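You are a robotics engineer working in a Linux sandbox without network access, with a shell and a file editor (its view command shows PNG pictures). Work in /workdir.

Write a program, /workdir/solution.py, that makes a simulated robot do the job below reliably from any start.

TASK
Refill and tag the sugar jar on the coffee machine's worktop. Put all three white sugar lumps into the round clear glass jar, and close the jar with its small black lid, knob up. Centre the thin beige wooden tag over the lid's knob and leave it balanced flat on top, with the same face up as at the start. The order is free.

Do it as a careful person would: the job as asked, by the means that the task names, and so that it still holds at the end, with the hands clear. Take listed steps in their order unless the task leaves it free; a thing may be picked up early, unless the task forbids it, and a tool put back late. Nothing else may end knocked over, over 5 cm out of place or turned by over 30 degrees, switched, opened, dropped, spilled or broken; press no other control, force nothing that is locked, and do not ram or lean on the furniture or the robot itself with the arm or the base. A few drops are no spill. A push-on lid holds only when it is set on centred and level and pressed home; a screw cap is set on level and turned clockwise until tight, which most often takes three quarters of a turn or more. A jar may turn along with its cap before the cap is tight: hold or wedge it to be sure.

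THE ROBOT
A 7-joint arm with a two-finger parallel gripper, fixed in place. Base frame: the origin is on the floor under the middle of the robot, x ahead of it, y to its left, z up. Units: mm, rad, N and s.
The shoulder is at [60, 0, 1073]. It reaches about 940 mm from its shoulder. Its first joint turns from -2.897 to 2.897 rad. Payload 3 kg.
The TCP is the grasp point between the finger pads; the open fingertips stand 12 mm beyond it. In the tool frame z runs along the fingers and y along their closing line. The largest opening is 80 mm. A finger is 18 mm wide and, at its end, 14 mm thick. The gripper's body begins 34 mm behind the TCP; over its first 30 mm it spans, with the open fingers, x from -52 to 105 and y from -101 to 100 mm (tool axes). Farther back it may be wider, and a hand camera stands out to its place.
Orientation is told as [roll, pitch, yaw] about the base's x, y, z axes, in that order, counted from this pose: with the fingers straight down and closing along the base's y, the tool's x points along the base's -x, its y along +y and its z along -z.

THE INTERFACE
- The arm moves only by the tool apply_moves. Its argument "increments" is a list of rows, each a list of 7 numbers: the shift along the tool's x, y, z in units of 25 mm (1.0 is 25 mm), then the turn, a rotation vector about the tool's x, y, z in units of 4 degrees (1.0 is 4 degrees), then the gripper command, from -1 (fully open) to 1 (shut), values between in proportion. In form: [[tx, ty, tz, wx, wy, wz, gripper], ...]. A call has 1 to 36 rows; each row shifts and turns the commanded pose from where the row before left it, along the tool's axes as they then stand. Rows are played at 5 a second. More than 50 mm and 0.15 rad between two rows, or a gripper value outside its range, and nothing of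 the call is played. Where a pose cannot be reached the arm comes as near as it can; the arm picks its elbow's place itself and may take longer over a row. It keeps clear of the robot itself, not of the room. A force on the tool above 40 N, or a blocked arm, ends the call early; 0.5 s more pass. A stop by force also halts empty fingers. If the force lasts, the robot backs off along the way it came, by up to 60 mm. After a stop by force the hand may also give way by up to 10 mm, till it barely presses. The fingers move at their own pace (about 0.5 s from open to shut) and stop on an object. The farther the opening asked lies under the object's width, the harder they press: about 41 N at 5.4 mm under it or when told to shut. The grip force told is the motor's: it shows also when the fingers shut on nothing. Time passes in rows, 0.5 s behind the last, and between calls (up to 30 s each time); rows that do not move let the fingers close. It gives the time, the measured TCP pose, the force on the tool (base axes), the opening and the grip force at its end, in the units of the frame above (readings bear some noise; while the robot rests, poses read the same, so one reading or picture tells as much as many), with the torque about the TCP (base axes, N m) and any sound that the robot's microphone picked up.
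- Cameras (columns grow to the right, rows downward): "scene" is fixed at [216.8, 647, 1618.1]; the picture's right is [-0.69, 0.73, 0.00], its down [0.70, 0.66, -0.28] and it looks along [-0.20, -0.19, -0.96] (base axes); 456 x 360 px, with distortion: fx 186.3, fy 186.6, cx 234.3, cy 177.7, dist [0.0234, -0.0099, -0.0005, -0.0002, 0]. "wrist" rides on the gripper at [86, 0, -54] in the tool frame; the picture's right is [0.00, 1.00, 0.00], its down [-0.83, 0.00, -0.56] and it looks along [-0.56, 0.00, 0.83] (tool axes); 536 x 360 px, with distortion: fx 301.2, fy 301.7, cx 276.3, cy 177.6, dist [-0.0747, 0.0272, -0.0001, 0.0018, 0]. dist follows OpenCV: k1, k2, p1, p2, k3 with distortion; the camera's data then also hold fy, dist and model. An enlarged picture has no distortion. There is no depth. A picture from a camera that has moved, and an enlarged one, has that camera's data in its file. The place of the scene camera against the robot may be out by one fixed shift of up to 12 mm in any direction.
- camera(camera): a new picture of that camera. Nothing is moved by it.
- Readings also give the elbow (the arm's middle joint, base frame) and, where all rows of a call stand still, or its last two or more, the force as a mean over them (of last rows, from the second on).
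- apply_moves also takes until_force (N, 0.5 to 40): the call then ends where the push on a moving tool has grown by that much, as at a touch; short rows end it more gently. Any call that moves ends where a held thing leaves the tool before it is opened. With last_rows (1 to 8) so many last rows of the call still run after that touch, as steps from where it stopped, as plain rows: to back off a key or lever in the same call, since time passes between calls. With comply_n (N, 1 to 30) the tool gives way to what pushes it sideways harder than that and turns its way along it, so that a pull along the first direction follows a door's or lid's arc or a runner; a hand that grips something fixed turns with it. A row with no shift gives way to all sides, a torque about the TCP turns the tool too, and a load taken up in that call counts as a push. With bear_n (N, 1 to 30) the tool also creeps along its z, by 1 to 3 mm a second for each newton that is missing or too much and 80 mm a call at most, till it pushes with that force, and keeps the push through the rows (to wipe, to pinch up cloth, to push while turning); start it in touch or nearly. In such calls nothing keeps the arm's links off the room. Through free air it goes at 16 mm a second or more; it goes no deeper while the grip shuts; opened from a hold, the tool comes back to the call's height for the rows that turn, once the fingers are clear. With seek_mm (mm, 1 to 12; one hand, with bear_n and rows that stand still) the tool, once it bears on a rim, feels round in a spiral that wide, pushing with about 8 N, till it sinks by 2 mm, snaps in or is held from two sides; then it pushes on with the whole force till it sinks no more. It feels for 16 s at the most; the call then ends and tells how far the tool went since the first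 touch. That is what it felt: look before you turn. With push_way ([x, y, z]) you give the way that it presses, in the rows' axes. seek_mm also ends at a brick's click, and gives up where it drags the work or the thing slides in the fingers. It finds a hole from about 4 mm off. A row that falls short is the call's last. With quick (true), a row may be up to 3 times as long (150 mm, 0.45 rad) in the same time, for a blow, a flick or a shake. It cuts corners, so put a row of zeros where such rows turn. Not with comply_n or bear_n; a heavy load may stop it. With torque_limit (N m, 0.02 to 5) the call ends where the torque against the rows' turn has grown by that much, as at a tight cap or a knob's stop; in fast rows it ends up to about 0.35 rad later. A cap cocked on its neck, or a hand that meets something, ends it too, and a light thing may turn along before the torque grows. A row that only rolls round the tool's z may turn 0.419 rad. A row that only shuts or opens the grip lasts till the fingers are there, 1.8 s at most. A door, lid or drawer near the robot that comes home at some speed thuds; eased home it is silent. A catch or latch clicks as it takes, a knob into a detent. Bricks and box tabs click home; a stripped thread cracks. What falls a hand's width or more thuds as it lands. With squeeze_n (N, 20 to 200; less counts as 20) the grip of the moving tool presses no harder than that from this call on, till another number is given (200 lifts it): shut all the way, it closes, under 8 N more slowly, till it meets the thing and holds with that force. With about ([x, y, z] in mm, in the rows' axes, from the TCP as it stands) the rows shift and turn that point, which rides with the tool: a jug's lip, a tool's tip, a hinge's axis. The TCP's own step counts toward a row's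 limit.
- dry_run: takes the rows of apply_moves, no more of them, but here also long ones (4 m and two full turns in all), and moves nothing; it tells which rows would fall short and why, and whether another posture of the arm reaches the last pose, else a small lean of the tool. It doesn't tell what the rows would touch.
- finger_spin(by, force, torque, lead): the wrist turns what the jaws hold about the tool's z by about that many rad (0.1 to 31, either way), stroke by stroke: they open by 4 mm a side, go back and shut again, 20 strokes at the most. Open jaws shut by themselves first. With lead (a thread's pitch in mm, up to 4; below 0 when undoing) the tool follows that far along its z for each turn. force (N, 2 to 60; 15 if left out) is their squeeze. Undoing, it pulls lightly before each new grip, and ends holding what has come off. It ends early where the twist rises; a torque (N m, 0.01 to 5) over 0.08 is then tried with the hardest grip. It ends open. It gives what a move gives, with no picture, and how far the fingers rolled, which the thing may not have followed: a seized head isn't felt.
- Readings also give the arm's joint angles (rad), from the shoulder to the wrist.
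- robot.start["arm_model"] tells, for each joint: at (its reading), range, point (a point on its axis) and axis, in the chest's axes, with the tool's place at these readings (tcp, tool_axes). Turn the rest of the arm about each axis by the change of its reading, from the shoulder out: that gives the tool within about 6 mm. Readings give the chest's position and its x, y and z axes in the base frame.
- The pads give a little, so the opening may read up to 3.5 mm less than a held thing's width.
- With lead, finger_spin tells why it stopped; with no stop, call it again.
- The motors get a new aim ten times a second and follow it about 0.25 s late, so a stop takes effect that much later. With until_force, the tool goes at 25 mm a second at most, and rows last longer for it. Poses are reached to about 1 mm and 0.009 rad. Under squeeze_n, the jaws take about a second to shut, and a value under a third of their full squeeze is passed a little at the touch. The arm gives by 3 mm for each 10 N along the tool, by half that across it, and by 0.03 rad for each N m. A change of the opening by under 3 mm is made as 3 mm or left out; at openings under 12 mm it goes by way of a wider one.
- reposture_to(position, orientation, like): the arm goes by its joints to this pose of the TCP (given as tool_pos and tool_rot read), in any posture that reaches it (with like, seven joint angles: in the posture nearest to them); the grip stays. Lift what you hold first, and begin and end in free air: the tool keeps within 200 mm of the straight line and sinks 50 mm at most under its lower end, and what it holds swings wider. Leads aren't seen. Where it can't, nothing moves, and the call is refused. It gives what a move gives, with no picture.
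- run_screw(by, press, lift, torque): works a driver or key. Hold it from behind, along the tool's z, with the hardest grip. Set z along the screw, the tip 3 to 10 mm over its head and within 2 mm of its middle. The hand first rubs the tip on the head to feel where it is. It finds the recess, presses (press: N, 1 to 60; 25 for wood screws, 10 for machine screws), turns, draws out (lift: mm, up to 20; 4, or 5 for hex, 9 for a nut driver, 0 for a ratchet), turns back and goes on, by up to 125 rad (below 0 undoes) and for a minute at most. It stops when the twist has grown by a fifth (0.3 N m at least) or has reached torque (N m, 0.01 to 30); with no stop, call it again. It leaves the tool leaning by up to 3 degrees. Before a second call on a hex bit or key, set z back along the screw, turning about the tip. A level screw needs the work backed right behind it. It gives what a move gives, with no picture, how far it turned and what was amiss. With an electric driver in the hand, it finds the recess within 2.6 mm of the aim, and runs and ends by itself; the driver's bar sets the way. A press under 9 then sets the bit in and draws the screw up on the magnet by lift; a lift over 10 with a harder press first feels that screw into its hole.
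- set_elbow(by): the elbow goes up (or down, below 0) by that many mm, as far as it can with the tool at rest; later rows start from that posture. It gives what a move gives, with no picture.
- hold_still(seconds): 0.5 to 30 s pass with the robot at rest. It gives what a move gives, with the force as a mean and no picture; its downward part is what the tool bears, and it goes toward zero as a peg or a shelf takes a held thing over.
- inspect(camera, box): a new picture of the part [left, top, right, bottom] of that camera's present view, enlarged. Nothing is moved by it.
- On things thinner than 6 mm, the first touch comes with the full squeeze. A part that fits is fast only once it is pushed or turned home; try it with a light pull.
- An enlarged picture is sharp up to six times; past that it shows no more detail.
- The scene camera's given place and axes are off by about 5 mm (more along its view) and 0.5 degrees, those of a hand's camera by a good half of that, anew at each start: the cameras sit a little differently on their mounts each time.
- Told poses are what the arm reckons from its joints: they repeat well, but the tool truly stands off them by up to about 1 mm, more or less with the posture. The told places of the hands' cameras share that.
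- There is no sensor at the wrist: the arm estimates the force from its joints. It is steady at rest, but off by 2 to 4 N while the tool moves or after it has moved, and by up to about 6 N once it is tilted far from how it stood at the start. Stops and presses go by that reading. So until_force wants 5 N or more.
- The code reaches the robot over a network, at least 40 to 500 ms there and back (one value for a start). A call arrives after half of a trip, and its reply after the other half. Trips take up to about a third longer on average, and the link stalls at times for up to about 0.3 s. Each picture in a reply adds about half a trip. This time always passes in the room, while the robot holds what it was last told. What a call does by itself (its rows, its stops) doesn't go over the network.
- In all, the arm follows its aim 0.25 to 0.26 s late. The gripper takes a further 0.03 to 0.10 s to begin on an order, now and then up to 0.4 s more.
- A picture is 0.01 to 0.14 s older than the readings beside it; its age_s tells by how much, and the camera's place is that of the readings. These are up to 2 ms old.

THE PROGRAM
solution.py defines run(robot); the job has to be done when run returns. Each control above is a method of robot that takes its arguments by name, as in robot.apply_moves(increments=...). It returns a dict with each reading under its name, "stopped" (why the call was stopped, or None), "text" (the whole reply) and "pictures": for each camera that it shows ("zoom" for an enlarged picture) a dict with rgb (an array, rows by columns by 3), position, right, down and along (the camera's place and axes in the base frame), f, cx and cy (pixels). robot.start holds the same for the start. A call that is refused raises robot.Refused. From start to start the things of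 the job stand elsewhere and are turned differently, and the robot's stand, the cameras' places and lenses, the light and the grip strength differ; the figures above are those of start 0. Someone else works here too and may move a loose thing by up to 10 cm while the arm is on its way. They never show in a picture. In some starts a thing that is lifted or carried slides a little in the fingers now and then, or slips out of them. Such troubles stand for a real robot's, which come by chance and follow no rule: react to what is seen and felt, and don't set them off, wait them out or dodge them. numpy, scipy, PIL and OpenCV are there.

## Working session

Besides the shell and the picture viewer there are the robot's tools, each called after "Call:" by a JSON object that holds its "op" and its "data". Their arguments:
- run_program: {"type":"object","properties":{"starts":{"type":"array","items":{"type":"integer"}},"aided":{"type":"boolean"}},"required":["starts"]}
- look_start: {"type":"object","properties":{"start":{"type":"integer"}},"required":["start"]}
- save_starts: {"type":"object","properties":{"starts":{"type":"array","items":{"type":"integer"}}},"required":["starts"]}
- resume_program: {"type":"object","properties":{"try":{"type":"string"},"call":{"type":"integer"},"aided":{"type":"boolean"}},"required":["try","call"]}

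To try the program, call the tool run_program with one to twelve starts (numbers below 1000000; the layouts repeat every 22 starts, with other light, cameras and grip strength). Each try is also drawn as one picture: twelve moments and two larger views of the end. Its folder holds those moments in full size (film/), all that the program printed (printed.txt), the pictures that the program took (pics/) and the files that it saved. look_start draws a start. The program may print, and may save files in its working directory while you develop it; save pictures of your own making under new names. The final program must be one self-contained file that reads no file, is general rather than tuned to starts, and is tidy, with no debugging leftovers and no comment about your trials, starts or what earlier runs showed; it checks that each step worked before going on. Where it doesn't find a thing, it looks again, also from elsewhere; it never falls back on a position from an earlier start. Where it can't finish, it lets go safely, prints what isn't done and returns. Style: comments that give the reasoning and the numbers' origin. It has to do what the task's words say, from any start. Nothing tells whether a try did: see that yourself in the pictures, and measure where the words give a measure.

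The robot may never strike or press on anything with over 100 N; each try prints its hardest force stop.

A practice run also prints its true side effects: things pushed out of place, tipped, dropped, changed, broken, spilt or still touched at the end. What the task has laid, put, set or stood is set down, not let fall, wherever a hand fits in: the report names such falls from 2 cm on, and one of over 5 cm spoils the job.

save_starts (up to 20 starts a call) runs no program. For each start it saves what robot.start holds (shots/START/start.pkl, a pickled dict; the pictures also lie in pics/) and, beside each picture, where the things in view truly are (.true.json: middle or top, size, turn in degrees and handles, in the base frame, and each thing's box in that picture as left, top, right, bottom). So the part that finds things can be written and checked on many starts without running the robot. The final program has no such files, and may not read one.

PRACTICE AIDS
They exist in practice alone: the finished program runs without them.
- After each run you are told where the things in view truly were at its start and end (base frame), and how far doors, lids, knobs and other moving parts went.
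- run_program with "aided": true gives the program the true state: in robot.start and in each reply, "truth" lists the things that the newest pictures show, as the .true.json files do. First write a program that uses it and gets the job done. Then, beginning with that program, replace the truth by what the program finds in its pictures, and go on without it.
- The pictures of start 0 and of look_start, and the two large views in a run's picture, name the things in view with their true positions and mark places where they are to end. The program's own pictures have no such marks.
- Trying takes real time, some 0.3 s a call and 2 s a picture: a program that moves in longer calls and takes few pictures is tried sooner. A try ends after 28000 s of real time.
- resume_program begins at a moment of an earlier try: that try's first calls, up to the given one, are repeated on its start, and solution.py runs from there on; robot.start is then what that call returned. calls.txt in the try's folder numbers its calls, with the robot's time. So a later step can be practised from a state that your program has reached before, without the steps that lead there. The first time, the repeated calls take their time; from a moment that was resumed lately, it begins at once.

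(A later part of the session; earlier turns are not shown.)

View /workdir/pics/a.png

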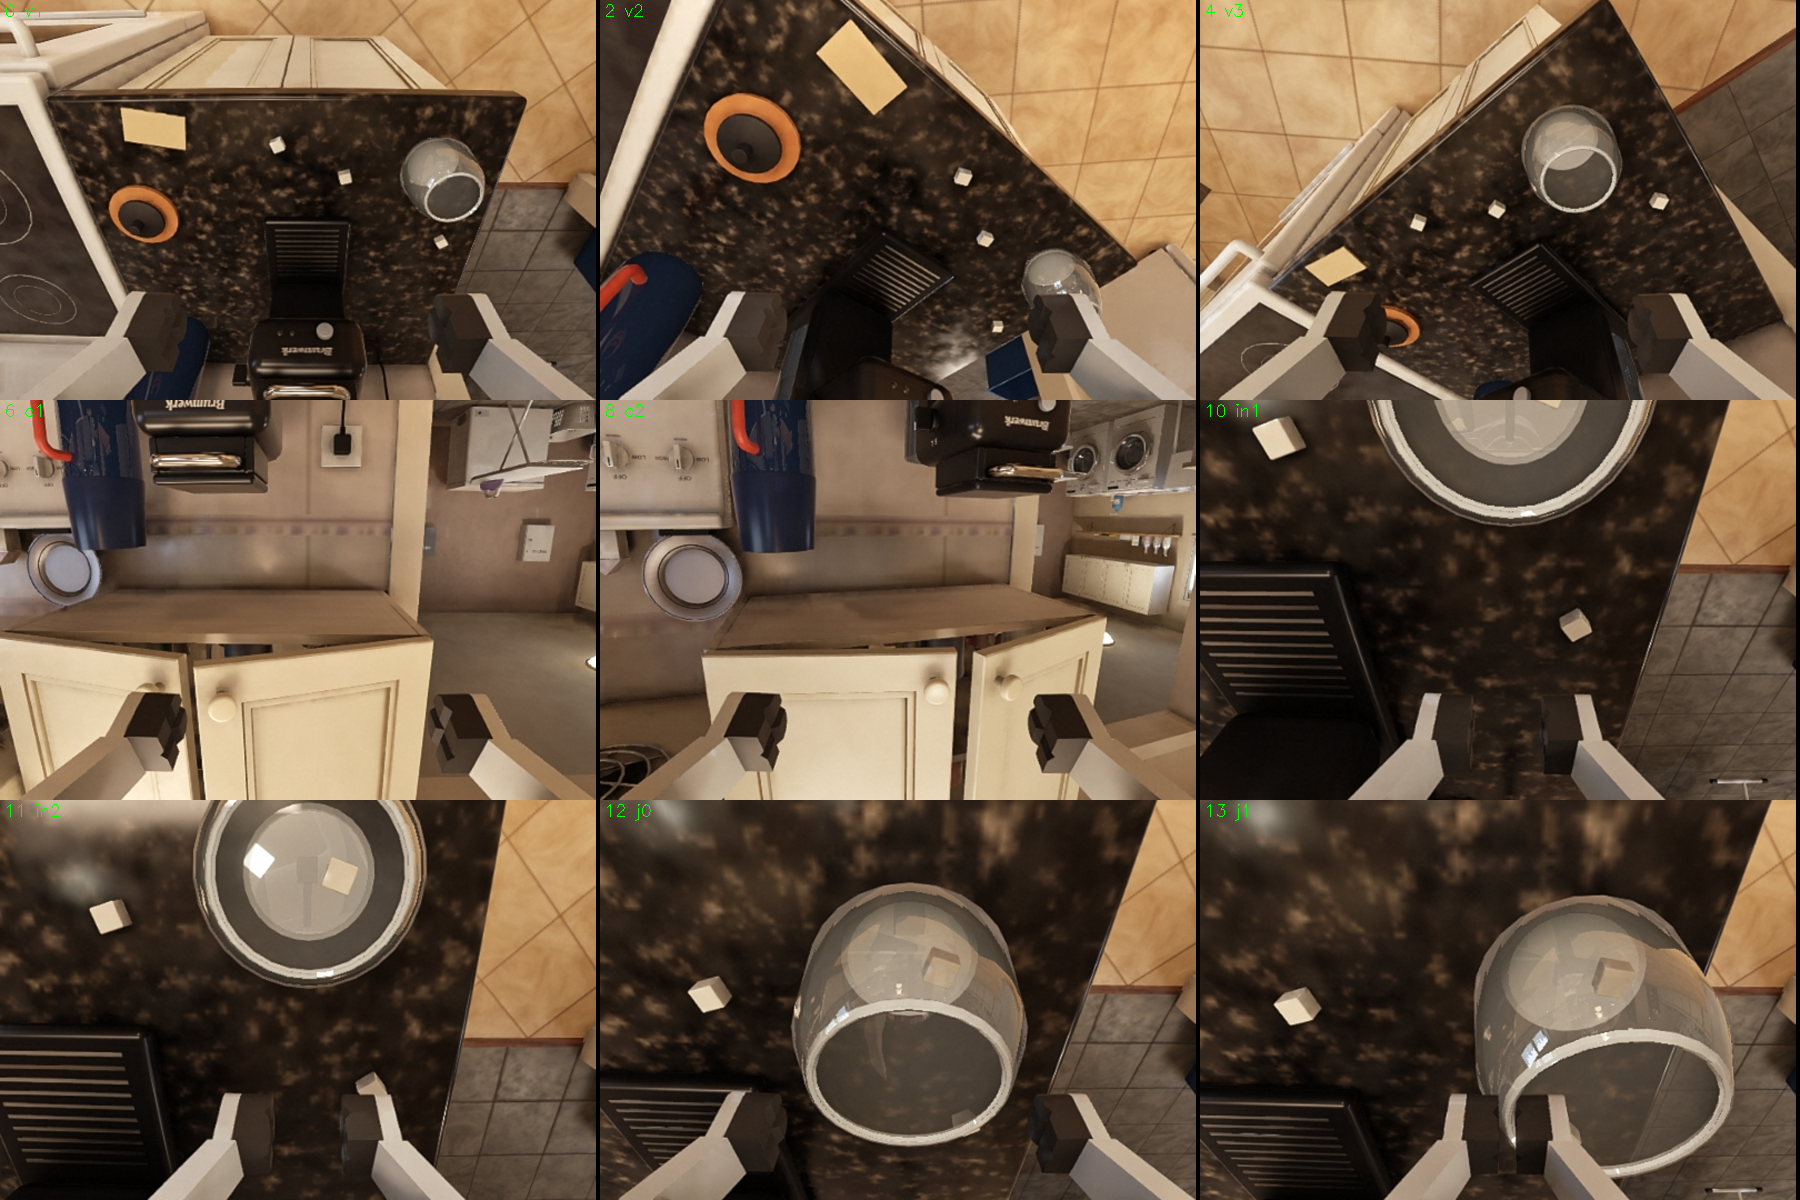

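```bash
cd /workdir; ls -la . src dev runs; cat src/a_head.py src/b_geom.py src/c_plan.py
```

```text
.:
total 48
drwxr-xr-x  8 agent agent 4096 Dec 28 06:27 .
drwxr-xr-x 22 root  root  4096 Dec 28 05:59 ..
drwxr-xr-x  2 agent agent 4096 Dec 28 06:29 dev
drwxr-xr-x  2 agent agent 4096 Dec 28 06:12 pics
drwxr-xr-x  7 agent agent 4096 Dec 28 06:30 runs
drwxr-xr-x 42 agent agent 4096 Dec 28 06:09 shots
-rw-r--r--  1 agent agent 4256 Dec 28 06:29 solution.py
drwxr-xr-x  2 agent agent 4096 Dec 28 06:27 src
drwxr-xr-x  3 agent agent 4096 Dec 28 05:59 start0
-rw-r--r--  1 agent agent  655 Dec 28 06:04 tab.py
-rw-r--r--  1 agent agent  314 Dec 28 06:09 truth.py

dev:
total 72
drwxr-xr-x 2 agent agent 4096 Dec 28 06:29 .
drwxr-xr-x 8 agent agent 4096 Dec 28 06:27 ..
-rw-r--r-- 1 agent agent 2040 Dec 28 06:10 base.py
-rw-r--r-- 1 agent agent 2552 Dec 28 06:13 cal1.py
-rw-r--r-- 1 agent agent 2010 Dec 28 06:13 cam.py
-rw-r--r-- 1 agent agent  184 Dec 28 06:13 corr004.npy
-rw-r--r-- 1 agent agent 1517 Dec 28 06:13 crop.py
-rw-r--r-- 1 agent agent 1680 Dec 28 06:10 ex1.py
-rw-r--r-- 1 agent agent 1025 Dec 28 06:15 ex2.py
-rw-r--r-- 1 agent agent 2123 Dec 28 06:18 ex3.py
-rw-r--r-- 1 agent agent 2216 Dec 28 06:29 ex4.py
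-rw-r--r-- 1 agent agent 2529 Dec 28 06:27 feas.py
-rw-r--r-- 1 agent agent  609 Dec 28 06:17 handview.py
-rw-r--r-- 1 agent agent 1056 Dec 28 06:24 kin.py
-rw-r--r-- 1 agent agent 1244 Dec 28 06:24 links.py
-rw-r--r-- 1 agent agent  774 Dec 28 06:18 room.py
-rw-r--r-- 1 agent agent 1260 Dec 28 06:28 room2.py
-rw-r--r-- 1 agent agent  803 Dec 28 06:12 sheet.py

runs:
total 28
drwxr-xr-x 7 agent agent 4096 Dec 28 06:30 .
drwxr-xr-x 8 agent agent 4096 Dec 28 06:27 ..
drwxr-xr-x 3 agent agent 4096 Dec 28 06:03 002_start1
drwxr-xr-x 4 agent agent 4096 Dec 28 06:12 004_start0
drwxr-xr-x 4 agent agent 4096 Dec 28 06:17 005_start8
drwxr-xr-x 4 agent agent 4096 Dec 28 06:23 006_start10
drwxr-xr-x 4 agent agent 4096 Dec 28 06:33 007_start10

src:
total 32
drwxr-xr-x 2 agent agent 4096 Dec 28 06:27 .
drwxr-xr-x 8 agent agent 4096 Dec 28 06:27 ..
-rw-r--r-- 1 agent agent 1488 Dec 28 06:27 a_head.py
-rw-r--r-- 1 agent agent 5792 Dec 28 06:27 b_geom.py
-rw-r--r-- 1 agent agent 9015 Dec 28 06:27 c_plan.py
"""Put three sugar lumps into the glass jar, close it, and balance the wooden tag on the knob.

Everything is found with the hand camera. The brewer's drip grille tells where the brewer and the
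furniture round it stand; the worktop's speckle calibrates the camera's mount and gives the
worktop's height. Every move is played through on a model of the whole arm before it is made, and
every thing is measured again just before it is taken or put down, since it may have been moved or
may have slid in the fingers.

Units are mm, rad and N. A pose is [x, y, z, yaw, pitch, roll] in the base frame: yaw turns the
downward tool about the vertical, then pitch and roll lean it about its own y and x.
"""
import itertools

import cv2
import numpy as np
from scipy.optimize import least_squares

# The things' measured sizes.
LUMP = np.array([16.0, 16.0, 12.0])
TAG = np.array([85.0, 48.0, 4.0])
JAR_H = 95.0
JAR_R = 50.0
RIM_R = 32.8            # middle of the bright rim bead ...
RIM_H = 93.0            # ... and its height
LID_R = 37.0
LID_H = 36.0            # from the plug's underside to the knob's top
PLUG_H = 6.0            # the plug sinks into the jar's mouth by its whole height
KNOB_R = 9.0
COASTER_R = 55.0
COASTER_H = 8.0

TIP = 12.0              # the fingertips stand this far beyond the TCP
USUAL_TOP = 915.0       # standard kitchen height: only the first guess for the measurement
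UP = np.array([0.0, 0.0, 1.0])


class Trouble(Exception):
    """A step can't be done."""


# ---------------------------------------------------------------------------------- geometry

def turn(vector):
    return cv2.Rodrigues(np.asarray(vector, float))[0]


def turn_vector(matrix):
    skew = np.array([matrix[2, 1] - matrix[1, 2], matrix[0, 2] - matrix[2, 0],
                     matrix[1, 0] - matrix[0, 1]]) / 2
    sine = np.linalg.norm(skew)
    return skew if sine < 1e-9 else skew / sine * np.arctan2(sine, (np.trace(matrix) - 1) / 2)


FINGERS_DOWN = np.diag([-1.0, 1.0, -1.0])


def axes_of(pose):
    """The tool's axes, as columns."""
    return turn(UP * pose[3]) @ FINGERS_DOWN @ turn([0, pose[4], 0]) @ turn([pose[5], 0, 0])


def pose_of(reading):
    roll, pitch, yaw = reading["tool_rot"]
    m = turn(UP * yaw) @ turn([0, pitch, 0]) @ turn([roll, 0, 0])
    # FINGERS_DOWN flips x and z, so the roll changes its sign on the way into the tool's axes.
    return np.array([*reading["tool_pos"], np.arctan2(m[1, 0], m[0, 0]), pitch, -roll])


def wrap(angle, period=2 * np.pi):
    return (angle + period / 2) % period - period / 2


def shifted(pose, shift):
    return pose + np.r_[shift, 0, 0, 0]


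def steps(start, end, mm, rad):
    """Poses from start (left out) to end, at most mm and rad apart."""
    change = end - start
    count = max(np.linalg.norm(change[:3]) / mm, np.abs(change[3:]).sum() / rad, 1)
    return np.linspace(start, end, int(np.ceil(count)) + 1)[1:]


def circle(radius, height, count=48):
    angle = np.arange(count) * 2 * np.pi / count
    return np.column_stack([radius * np.cos(angle), radius * np.sin(angle), np.full(count, height)])


def box_distance(points, middle, half):
    """Signed distance to upright boxes whose sides follow the axes."""
    over = np.abs(points - middle) - half
    return np.linalg.norm(np.maximum(over, 0), axis=-1) + np.minimum(over.max(-1), 0)


def box_skin(x, y, z, spacing):
    """Points on the surface of the box with these ranges."""
    lines = [np.linspace(a, b, int(np.ceil(abs(b - a) / spacing)) + 1) for a, b in (x, y, z)]
    grid = np.stack(np.meshgrid(*lines, indexing="ij"), -1)
    skin = np.ones(grid.shape[:3], bool)
    skin[1:-1, 1:-1, 1:-1] = False
    return grid[skin]


class Thing:
    """A loose thing: the middle of its underside, its turn about the vertical and its tilt."""

    def __init__(self, kind, foot, yaw=0.0, tilt=(0.0, 0.0), score=0.0):
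        self.kind = kind
        self.foot = np.array(foot, float)
        self.yaw = yaw
        self.tilt = np.array(tilt, float)
        self.score = score

    @property
    def axes(self):
        return turn([*self.tilt, 0]) @ turn(UP * self.yaw)

    def apart(self, other):
        return np.linalg.norm((self.foot - other.foot)[:2])

    def distance(self, points):
        """Signed distance of the points from the thing."""
        local = (points - self.foot) @ self.axes
        if self.kind in ("lump", "tag"):
            size = LUMP if self.kind == "lump" else TAG
            return box_distance(local, UP * size[2] / 2, size / 2)
        radius, height = np.hypot(local[..., 0], local[..., 1]), local[..., 2]

        def drum(r, top):
            side, end = radius - r, np.abs(height - top / 2) - top / 2
            return (np.hypot(np.maximum(side, 0), np.maximum(end, 0))
                    + np.minimum(np.maximum(side, end), 0))

        if self.kind == "coaster":
            return drum(COASTER_R, COASTER_H)
        if self.kind == "lid":
            return np.minimum(drum(LID_R, 15), drum(KNOB_R, LID_H))
        # The jar's shoulder slopes in by 30 degrees from 70 mm up.
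        return np.maximum(drum(JAR_R, JAR_H), 0.866 * (radius - JAR_R) + 0.5 * (height - 72))


class Room:
    """The fixed furniture, as measured from the middle of the drip tray's front edge:
    u runs to the right, v toward the wall and h up from the worktop."""

    WORKTOP = ((-290, 345), (-190, 430))
    TRAY = ((-68, 68), (-2, 320), (0, 23))
    BREWER = [((-62, 62), (138, 320), (0, 257)),        # column and tank
              ((-67, 67), (6, 250), (175, 257)),        # head, with the brew button
              ((-14, 14), (38, 78), (150, 175)),        # spout
              ((66, 88), (84, 116), (188, 220)),        # cup size dial
              ((-50, 50), (-10, 150), (257, 292))]      # pod lid and its handle
    AROUND = [((-300, 345), (90, 430), (465, 1400)),    # wall cupboard
              ((-60, 110), (50, 90), (480, 540)),       # its knobs
              ((190, 350), (160, 370), (0, 372)),       # water pitcher
              ((345, 1100), (-270, 430), (-915, 14)),   # range
              ((345, 1100), (-80, 430), (640, 1400)),   # its hood
              ((-420, 1100), (400, 600), (-915, 1400))]  # wall and door frame

    def __init__(self, origin, yaw):
        self.origin = np.array(origin, float)
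        self.yaw = yaw
        self.axes = turn(UP * yaw)

    @property
    def top(self):
        return self.origin[2]

    @property
    def facing(self):
        """The tool's yaw at which the hand camera looks toward the wall."""
        return self.yaw + np.pi / 2

    def at(self, u, v, h):
        return self.origin + self.axes @ [u, v, h]

    def local(self, points):
        return (points - self.origin) @ self.axes

    def inset(self, points):
        """How far inside the worktop's edges the points lie."""
        local = self.local(points)
        (left, right), (front, back) = self.WORKTOP
        u, v = local[..., 0], local[..., 1]
        return np.minimum(np.minimum(u - left, right - u), np.minimum(v - front, back - v))

    def distance(self, points, boxes):
        boxes = np.array(boxes, float)
        return box_distance(self.local(points)[..., None, :], boxes.mean(2),
                            (boxes[..., 1] - boxes[..., 0]) / 2).min(-1)


# ---------------------------------------------------------------------------- the arm's model

# The hand's outline in the tool frame, measured in pictures of it.
HAND = np.vstack([
    box_skin((-21, 21), (-101, 100), (-34, -56), 14),       # body, thinner toward the fingers
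    box_skin((-28, 28), (-101, 100), (-70, -112), 22),
    box_skin((-52, -30), (-16, 16), (-43, -82), 14),        # block on the side
    box_skin((72, 106), (-15, 15), (-46, -84), 19),         # camera ...
    np.linspace([35, 0, -96], [70, 0, -78], 3),             # ... and its stalk
    box_skin((-37, 37), (-91, -45), (-116, -156), 25),      # guiding grip on the wrist
    box_skin((-6, 6), (50, 106), (-90, -131), 28)])         # cable
# One finger, with y counted from its pad: 15 mm thick at the pad, 26 mm from 23 mm farther back.
FINGER = np.vstack([box_skin((-9, 9), (0, 15), (TIP, -6), 6),
                    box_skin((-10, 10), (14, 21), (-14, -15), 7),
                    box_skin((-10, 10), (14, 26), (-23, -34), 12)])


def fingers(opening):
    one = FINGER + [0, opening / 2, 0]
    return np.vstack([one, one * [1, -1, 1]])


class Chain:
    """The arm's joints. The arm follows a line with the least joint motion, and so does this."""

    def __init__(self, start):
        model, chest = start["arm_model"], np.array(start["chest position"])
        self.home = np.array(model["at"])
        self.limits = np.array(model["range"])
        self.points = np.array(model["point"]) + chest
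        self.lines = np.array(model["axis"])
        self.tcp = np.array(model["tcp"]) + chest
        self.tool_axes = np.array(model["tool_axes"]).T

    def frames(self, joints):
        """The TCP, the tool's axes, and each joint's place and axis."""
        rotation, shift, points, lines = np.eye(3), np.zeros(3), [], []
        for point, line, angle in zip(self.points, self.lines, joints - self.home):
            points.append(rotation @ point + shift)
            lines.append(rotation @ line)
            step = turn(lines[-1] * angle)
            rotation, shift = step @ rotation, step @ (shift - points[-1]) + points[-1]
        return (rotation @ self.tcp + shift, rotation @ self.tool_axes,
                np.array(points), np.array(lines))

    def follow(self, joints, poses):
        """The joint angles at each pose in turn, or None if the arm can't follow them."""
        track = []
        for pose in poses:
            axes = axes_of(pose)
            for _ in range(6):
                tcp, now, points, lines = self.frames(joints)
                miss = np.r_[(pose[:3] - tcp) / 1000, turn_vector(axes @ now.T)]
                if np.linalg.norm(miss) < 0.002:
                    break
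                slope = np.vstack([np.cross(lines, tcp - points).T / 1000, lines.T])
                joints = joints + slope.T @ np.linalg.solve(slope @ slope.T + 1e-4 * np.eye(6), miss)
            else:
                return None
            # 0.1 rad is left to each limit. Under 0.6 rad the elbow is all but stretched.
            spare = np.minimum(joints - self.limits[:, 0], self.limits[:, 1] - joints)
            if spare.min() < 0.1 or joints[3] < 0.6:
                return None
            track.append(joints)
        return track

    def balls(self, joints, pose):
        """Spheres that cover wrist and forearm (fitted to pictures): middles and radii."""
        tcp, axes, points, lines = self.frames(joints)
        wrist, forearm, across, back = points[5], lines[4], lines[5], -axes[:, 2]
        balls = [(tcp + back * d, 47) for d in (150, 178, 207, 245)]
        balls += [((tcp + back * 207 + wrist) / 2, 52), (points[3], 80)]
        balls += [(wrist - forearm * d + across * s, r) for d, s, r in (
            (0, -12, 54), (0, 35, 54), (0, 80, 57), (60, 85, 48), (120, 75, 45), (170, 40, 56),
            (220, 0, 64), (280, 0, 64))]
        return (np.array([b for b, _ in balls]) + pose[:3] - tcp, np.array([r for _, r in balls]))


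class Planner:
    """Plays moves through on the model and tells how near they come to anything."""

    ROOMY = 20.0    # kept free on the way, where start and goal allow it

    def __init__(self, chain, room, things, opening, load=None):
        self.chain, self.room, self.things = chain, room, things
        self.fingers = fingers(opening)
        self.outline = np.vstack([HAND, self.fingers] + ([] if load is None else [load]))
        self.boxes = [Room.TRAY] + Room.BREWER + Room.AROUND

    def hand_gap(self, pose):
        points = self.outline @ axes_of(pose).T + pose[:3]
        gaps = [self.room.distance(points, self.boxes).min(),
                points[:len(HAND), 2].min() - self.room.top]
        gaps += [thing.distance(points).min() for thing in self.things
                 if np.linalg.norm(thing.foot - pose[:3]) < 300]
        return min(gaps)

    def arm_gap(self, joints, pose):
        middles, radii = self.chain.balls(joints, pose)
        gaps = [self.room.distance(middles, self.boxes), middles[:, 2] - self.room.top]
        gaps += [thing.distance(middles) for thing in self.things]
        # The links' places are known less well than the hand's, by about 4 mm.
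        return (np.min(gaps, axis=0) - radii).min() - 4

    def play(self, joints, poses):
        """The gap at each pose, and the last joint angles; None if the arm can't follow."""
        track = self.chain.follow(joints, poses)
        if track is None:
            return None
        gaps = [min(self.hand_gap(p), self.arm_gap(q, p)) for q, p in zip(track, poses)]
        return np.array(gaps), track[-1]

    def routes(self, start, goal):
        """Corner lists from start to goal, the shortest first. Both ends are left and reached
        along the fingers; the detours lead upright through the free air before the brewer."""
        found = []
        ends = []
        for pose in (start, goal):
            local = self.room.local(pose[:3])
            options = [[]]
            for height in (140, 200):
                rise = max(height - local[2], 0)
                lifted = shifted(pose, -axes_of(pose)[:, 2] * rise)
                if rise > 10:
                    options.append([lifted])
                for v in (-110, -180):
                    if local[1] > v + 10:
                        front = lifted.copy()
                        front[:3] += self.room.axes[:, 1] * (v - self.room.local(lifted[:3])[1])
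                        front[4:] = 0
                        options += [[lifted, front], [front]] if rise > 10 else [[front]]
            ends.append(options)
        for out, back in itertools.product(*ends):
            corners = [start] + out + back[::-1] + [goal]
            length = np.linalg.norm(np.diff(corners, axis=0)[:, :3], axis=1).sum()
            found.append((length + 40 * len(corners), corners))
        return [corners for _, corners in sorted(found, key=lambda f: f[0])]

    def route(self, joints, start, goal):
        """The first clear route, as (corners, joint angles at the goal), or None."""
        # The last joint takes up the change of yaw, less the arm's swing about the shoulder.
        shoulder = self.chain.points[0]
        swing = wrap(np.arctan2(*(goal[:3] - shoulder)[1::-1])
                     - np.arctan2(*(start[:3] - shoulder)[1::-1]))
        low, high = self.chain.limits[6]
        spin = wrap(goal[3] - start[3])
        spins = [s for s in (spin, spin - 2 * np.pi * np.sign(spin))
                 if low - 0.6 < joints[6] + swing - s < high + 0.6]
        gap_start, gap_goal = self.hand_gap(start), self.hand_gap(goal)
        for spin in spins:
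            end = np.r_[goal[:3], start[3] + spin, goal[4:]]
            unreachable = 0
            for corners in self.routes(start, end):
                poses = np.vstack([steps(a, b, 20, 0.15) for a, b in zip(corners, corners[1:])])
                # Near either end the gap need only grow from what it is there.
                gone = np.linalg.norm(poses[:, :3] - start[:3], axis=1)
                left = np.linalg.norm(poses[:, :3] - end[:3], axis=1)
                wanted = np.minimum(np.minimum(gap_start - 2 + gone / 10, gap_goal - 2 + left / 10),
                                    self.ROOMY)
                height = poses[:, 2] - self.room.top - TIP
                if ((height < np.minimum(gone, left).clip(max=100) / 4).any()
                        or any(self.hand_gap(p) < w for p, w in zip(poses, wanted))):
                    continue
                track = self.chain.follow(joints, poses)
                if track is None:
                    unreachable += 1
                    if unreachable == 4:
                        break
                    continue
                first = self.arm_gap(joints, start)
                wanted = np.minimum(np.minimum(first - 2 + gone / 10, 3 + left / 10), self.ROOMY)
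                if all(self.arm_gap(q, p) >= w for q, p, w in zip(track, poses, wanted)):
                    return corners[1:], track[-1]
        return None
```

```bash
cd /workdir; cat dev/base.py dev/cam.py dev/cal1.py dev/crop.py truth.py dev/feas.py dev/sheet.py
```

```text
import numpy as np, cv2, pickle
from scipy.spatial.transform import Rotation as Rot
R0=np.diag([-1.,1.,-1.])
def rotof(rpy): return Rot.from_euler('xyz',rpy).as_matrix()@R0
def pose(r): return np.array(r['tool_pos'],float),rotof(r['tool_rot'])
def gcmd(w): return float(np.clip(1-w/40.,-1,1))
class Arm:
    def __init__(s,robot):
        s.r=robot; s.last=robot.start; s.g=-1.; s.log=[]
    def rows(s,p0,Ra,p1,Rb,step=40,rot=.13):
        w=Rot.from_matrix(Ra.T@Rb).as_rotvec()
        n=int(max(1,np.ceil(np.linalg.norm(p1-p0)/step),np.ceil(np.linalg.norm(w)/rot)))
        out=[];R=Ra;dR=Rot.from_rotvec(w/n).as_matrix()
        for i in range(n):
            out.append(list(R.T@(p1-p0)/n/25)+list(np.degrees(w/n)/4)+[s.g]); R=R@dR
        return [[float(x) for x in r] for r in out]
    def go(s,p,R,step=40,rot=.13,**kw):
        p0,Ra=pose(s.last)
        rows=s.rows(p0,Ra,np.array(p,float),R,step,rot)
        while rows:
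            s.last=s.r.apply_moves(increments=rows[:36],**kw); rows=rows[36:]
            if s.last['stopped']: print('STOP',s.last['text']); break
        p1,R1=pose(s.last)
        print('go',np.round(p,1),'err',np.round(p1-p,1),np.round(Rot.from_matrix(R1@R.T).as_rotvec(),4),'F',s.last['ft_force'],'q',s.last['joint angles'],list(s.last['pictures']))
        return s.last
    def grip(s,w,n=3,**kw):
        s.g=gcmd(w); s.last=s.r.apply_moves(increments=[[0,0,0,0,0,0,s.g]]*n,**kw)
        print('grip',w,s.last['gripper_width'],s.last['gripper_force'],s.last['stopped'])
        return s.last
    def shot(s,tag,cam='wrist',box=None):
        r=s.r.camera(camera=cam) if box is None else s.r.inspect(camera=cam,box=[int(b) for b in box])
        pic=list(r['pictures'].values())[0]
        s.log.append(dict(tag=tag,pic=pic,rd={k:v for k,v in s.last.items() if k!='pictures'},truth=r.get('truth')))
        return pic
    def save(s): pickle.dump(s.log,open('log.pkl','wb'))
def down(yaw,pitch=0,roll=0):
    return Rot.from_euler('z',yaw).as_matrix()@R0@Rot.from_euler('yx',[pitch,roll]).as_matrix()
import numpy as np, cv2, pickle
from scipy.spatial.transform import Rotation as Rot
from scipy.optimize import least_squares
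class Cam:
    def __init__(s,pic,corr=None):
        s.pic=pic; s.rgb=pic['rgb']
        R=np.column_stack([pic['right'],pic['down'],pic['along']]); u,_,vt=np.linalg.svd(R); s.R=u@vt; s.p=np.array(pic['position'],float)
        if corr is not None:
            s.p=s.p+s.R@corr[:3]; s.R=s.R@Rot.from_rotvec(corr[3:6]).as_matrix()
        s.K=np.array([[pic['f'],0,pic['cx']],[0,pic.get('fy',pic['f']),pic['cy']],[0,0,1.]])
        s.d=np.array(pic.get('dist',np.zeros(5)),float)
    def proj(s,P):
        P=np.asarray(P,float); c=(P-s.p)@s.R; z=np.maximum(c[...,2],1e-3); x=c[...,0]/z; y=c[...,1]/z
        r2=np.minimum(x*x+y*y,3.); k1,k2,p1,p2,k3=s.d; g=1+k1*r2+k2*r2*r2+k3*r2**3
        xd=x*g+2*p1*x*y+p2*(r2+2*x*x); yd=y*g+p1*(r2+2*y*y)+2*p2*x*y
        return np.stack([xd*s.K[0,0]+s.K[0,2],yd*s.K[1,1]+s.K[1,2]],-1)
    def ray(s,px):
        px=np.asarray(px,float); n=cv2.undistortPointsIter(px.reshape(-1,1,2),s.K,s.d,None,None,(3,30,1e-9)).reshape(-1,2)
        return (np.column_stack([n,np.ones(len(n))])@s.R.T).reshape(px.shape[:-1]+(3,))
    def on(s,px,z):
        d=s.ray(px); return s.p+d*((z-s.p[2])/d[...,2])[...,None]
    def warp(s,P):
        uv=s.proj(P).astype(np.float32); h,w=s.rgb.shape[:2]
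        ok=(uv[...,0]>1)&(uv[...,0]<w-2)&(uv[...,1]>1)&(uv[...,1]<h-2)
        return cv2.remap(s.rgb,uv[...,0],uv[...,1],cv2.INTER_CUBIC),ok
def tri(cams,pxs):
    A=np.zeros((3,3));b=np.zeros(3)
    for c,px in zip(cams,pxs):
        d=c.ray(np.array(px,float)); d/=np.linalg.norm(d); M=np.eye(3)-np.outer(d,d); A+=M;b+=M@c.p
    X=np.linalg.solve(A,b); return X,[float(np.linalg.norm(c.proj(X)-px)) for c,px in zip(cams,pxs)]
def frame(lidxy,yaw):
    th=np.radians(yaw); M=np.array([[np.cos(th),-np.sin(th),0],[np.sin(th),np.cos(th),0],[0,0,1]]); O=np.array([*lidxy[:2],0.])
    return (lambda P:np.asarray(P,float)@M.T+O),(lambda X:(np.asarray(X,float)-O)@M)
import sys; sys.path.insert(0,'dev')
from cam import *
def calib(pics,W,verbose=True):
    corr=np.zeros(7); corr[6]=915
    u,v=np.meshgrid(np.arange(-540,70.),np.arange(-185,150.)); 
    for it in range(3):
        P=W(np.stack([u,v,np.full_like(u,corr[6])],-1))
        cams=[Cam(p,corr) for p in pics]; G=[]
        for c in cams:
            im,ok=c.warp(P); g=im.astype(np.float32).mean(2); ok&=c.proj(P)[...,1]<265
            G.append((cv2.GaussianBlur(g,(0,0),1.2)-cv2.GaussianBlur(g,(0,0),8),ok))
        M=[];h=20;S=10 if it==0 else 4
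        for i in range(len(pics)):
            for j in range(i):
                for y in range(h+S,u.shape[0]-h-S,30):
                    for x in range(h+S,u.shape[1]-h-S,30):
                        if not(G[i][1][y-h:y+h+1,x-h:x+h+1].all() and G[j][1][y-h-S:y+h+S+1,x-h-S:x+h+S+1].all()):continue
                        r=cv2.matchTemplate(G[j][0][y-h-S:y+h+S+1,x-h-S:x+h+S+1],G[i][0][y-h:y+h+1,x-h:x+h+1],cv2.TM_CCOEFF_NORMED)
                        _,m,_,(a,b)=cv2.minMaxLoc(r)
                        if m<.85 or min(a,b)==0 or max(a,b)==2*S or G[i][0][y-h:y+h+1,x-h:x+h+1].std()>14:continue
                        dx=a-S+.5*(r[b,a-1]-r[b,a+1])/(r[b,a-1]-2*m+r[b,a+1]); dy=b-S+.5*(r[b-1,a]-r[b+1,a])/(r[b-1,a]-2*m+r[b+1,a])
                        M.append((i,j,*cams[i].proj(P[y,x]),*cams[j].proj(W([u[y,x]+dx,v[y,x]+dy,corr[6]]))))
        M=np.array(M)
        def res(c):
            cs=[Cam(p,c) for p in pics]; A=np.zeros((len(M),3));B=A.copy()
            for k,cc in enumerate(cs):
                m=M[:,0]==k
                if m.any():A[m]=cc.on(M[m,2:4],c[6])
                m=M[:,1]==k
                if m.any():B[m]=cc.on(M[m,4:6],c[6])
            return (A-B)[:,:2].ravel()
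        r0=res(corr); o=least_squares(res,corr,loss='soft_l1',f_scale=.5,x_scale=[1,1,1,.003,.003,.003,1]); corr=o.x
        if verbose:print(len(M),np.median(abs(r0)),np.median(abs(o.fun)),np.round(corr[:3],2),np.round(np.degrees(corr[3:6]),3),corr[6])
    return corr
if __name__=='__main__':
    L=pickle.load(open('runs/004_start0/log.pkl','rb'))
    W,Wi=frame([608,311],-45)
    pics=[l['pic'] for l in L if 'dist' in l['pic'] and l['tag'] not in('sc','jar3')]
    corr=calib(pics,W); np.save('dev/corr004.npy',corr)
    R0=np.diag([-1.,1.,-1.])
    for l in L:
        if l['tag']=='sc':continue
        c=Cam(l['pic']); R=Rot.from_euler('xyz',l['rd']['tool_rot']).as_matrix()@R0
        print(l['tag'],np.round(R.T@(c.p-l['rd']['tool_pos']),2),np.round(R.T@c.R[:,2],4),np.round(R.T@c.R[:,0],4))
import cv2,numpy as np
def crop(rgb,box,s=4,gamma=.7,grid=10,polys=(),cam=None):
    l,t,r,b=box; im=(255*(rgb[t:b,l:r,::-1]/255.)**gamma).astype(np.uint8); im=cv2.resize(im,None,fx=s,fy=s,interpolation=cv2.INTER_CUBIC)
    T=lambda p:(np.asarray(p)-[l,t]+.5)*s-.5
    if grid:
        for x in range(-(-l//grid)*grid,r,grid):
            X=int(T([x,0])[0]); cv2.line(im,(X,0),(X,6),(0,255,255),1)
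            if x%(2*grid)==0: cv2.putText(im,str(x),(X-12,18),0,.4,(0,255,255),1)
        for y in range(-(-t//grid)*grid,b,grid):
            Y=int(T([0,y])[1]); cv2.line(im,(0,Y),(6,Y),(0,255,255),1)
            if y%(2*grid)==0: cv2.putText(im,str(y),(8,Y+4),0,.4,(0,255,255),1)
    for P in polys:
        q=T(cam.proj(P)) if cam else T(P)
        cv2.polylines(im,[np.clip(np.round(q*16),-1e6,1e6).astype(np.int32)],False,(0,255,0),1,cv2.LINE_AA,4)
    return im
def circle(c,r,z,n=48):
    a=np.linspace(0,2*np.pi,n+1); return np.column_stack([c[0]+r*np.cos(a),c[1]+r*np.sin(a),np.full(n+1,float(z))])
def boxl(lo,hi):
    (a,b,c),(d,e,f)=lo,hi
    return [np.array(x,float) for x in ([[a,b,c],[d,b,c],[d,e,c],[a,e,c],[a,b,c],[a,b,f],[d,b,f],[d,e,f],[a,e,f],[a,b,f]],[[d,b,c],[d,b,f]],[[d,e,c],[d,e,f]],[[a,e,c],[a,e,f]])]
def stack(rows,out):
    W=max(sum(i.shape[1] for i in r) for r in rows); o=[]
    for r in rows:
        H=max(i.shape[0] for i in r); c=np.zeros((H,W,3),np.uint8);x=0
        for i in r: c[:i.shape[0],x:x+i.shape[1]]=i; x+=i.shape[1]
        o.append(c)
    cv2.imwrite(out,np.vstack(o))
import json,pickle,sys,numpy as np
def truth(s):
    T={}
    for c in('scene','wrist'):
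        for t in json.load(open(f'shots/{s}/pics/000_{c}.true.json'))['things']:
            T[(t['name'],tuple(t['centre']))]=t
    return list(T.values())
def start(s): return pickle.load(open(f'shots/{s}/start.pkl','rb'))
import sys,time; sys.path.insert(0,'dev'); sys.path.insert(0,'.')
from truth import *
exec(open('src/a_head.py').read()+open('src/b_geom.py').read()+open('src/c_plan.py').read())
def world(s):
    T={}
    for k in (s%22,s%22+22):
        try:
            for t in truth(k): T[(t['name'],round(t['centre'][0]/8),round(t['centre'][1]/8))]=t
        except FileNotFoundError: pass
    T=list(T.values()); lid=[t for t in T if t['name']=='sugar jar lid'][0]; y=np.radians(lid['yaw'])
    room=Room(np.r_[lid['centre'][:2],915]+turn(UP*y)@[-260,0,0],y); th=[Thing('coaster',[*lid['centre'][:2],915])]
    for t in T:
        k={'sugar lump':'lump','sugar lump jar':'jar','wooden jar tag':'tag','sugar jar lid':'lid'}.get(t['name'])
        if k:
            n=Thing(k,[*t['centre'][:2],t['foot_top_z'][0]],np.radians(t['yaw']))
            if not any(o.kind==k and o.apart(n)<4 for o in th): th.append(n)
    return room,th
if __name__=='__main__':
  for s in range(22):
    room,th=world(s); st=start(s); ch=Chain(st); p0=pose_of(st)
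    hub=np.r_[room.at(0,-200,250),room.facing,0,0]; q=ch.follow(ch.home,steps(p0,hub,20,.15))[-1]
    for l in th:
        if l.kind not in('lump','tag'):continue
        P=Planner(ch,room,[t for t in th if t is not l],30 if l.kind=='lump' else 62); C=[]; t0=time.time()
        for k,d,pi,ro in itertools.product(range(4) if l.kind=='lump' else (0,2),(0,-.2,.2,-.4,.4) if l.kind=='lump' else [0],np.radians([0,10,-10,20,-20,30,-30,40,-40]),np.radians([0,7,-7,14,-14] if l.kind=='lump' else [0])):
            pose=np.r_[l.foot,l.yaw+k*np.pi/2+d,pi,ro]; A=axes_of(pose)
            pose[:3]+=UP*4-A[:,2]*10; pose[2]+=max(0,room.top+1-((P.fingers@A.T)[:,2].min()+pose[2]))
            C.append((abs(pi)+2*abs(ro)+1.5*abs(d),pose))
        C.sort(key=lambda c:c[0]); best=None
        for c,pose in C:
            g=P.hand_gap(pose)
            if g<(-12 if best is None else best[0]):continue
            for sp in (0,1,-1):
                e=pose.copy(); e[3]=hub[3]+wrap(e[3]-hub[3])+sp*2*np.pi
                tr=ch.follow(q,steps(hub,e,60,.4))
                if tr is not None: break
            if tr is None: continue
            ga=P.arm_gap(tr[-1],pose)
            if best is None or min(g,ga)>best[0]: best=(min(g,ga),round(c,2),round(g),round(ga),np.round(np.degrees([wrap(pose[3]-room.facing),pose[4],pose[5]])))
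            if best[0]>8:break
        if best is None or best[1]>0 or best[0]<8: print(s,l.kind,np.round(room.local(l.foot)[:2]),best and best[1:],round(time.time()-t0,1))
import pickle,sys,cv2,numpy as np
def sheet(ims,out,cols=3,W=600,H=400,labels=None):
    o=[]
    for i,im in enumerate(ims):
        s=min(W/im.shape[1],H/im.shape[0]); r=cv2.resize(im,None,fx=s,fy=s,interpolation=cv2.INTER_AREA if s<1 else cv2.INTER_CUBIC)
        c=np.zeros((H,W,3),np.uint8); c[:r.shape[0],:r.shape[1]]=r[:H,:W]
        if labels: cv2.putText(c,str(labels[i]),(4,16),0,.55,(0,255,0),1)
        o.append(c)
    while len(o)%cols:o.append(np.zeros((H,W,3),np.uint8))
    cv2.imwrite(out,np.vstack([np.hstack(o[i:i+cols]) for i in range(0,len(o),cols)]))
if __name__=='__main__':
    L=pickle.load(open(sys.argv[1],'rb')); idx=[int(x) for x in sys.argv[3:]] or range(len(L))
    sheet([L[i]['pic']['rgb'][...,::-1] for i in idx],sys.argv[2],labels=[f"{i} {L[i]['tag']}" for i in idx])
```

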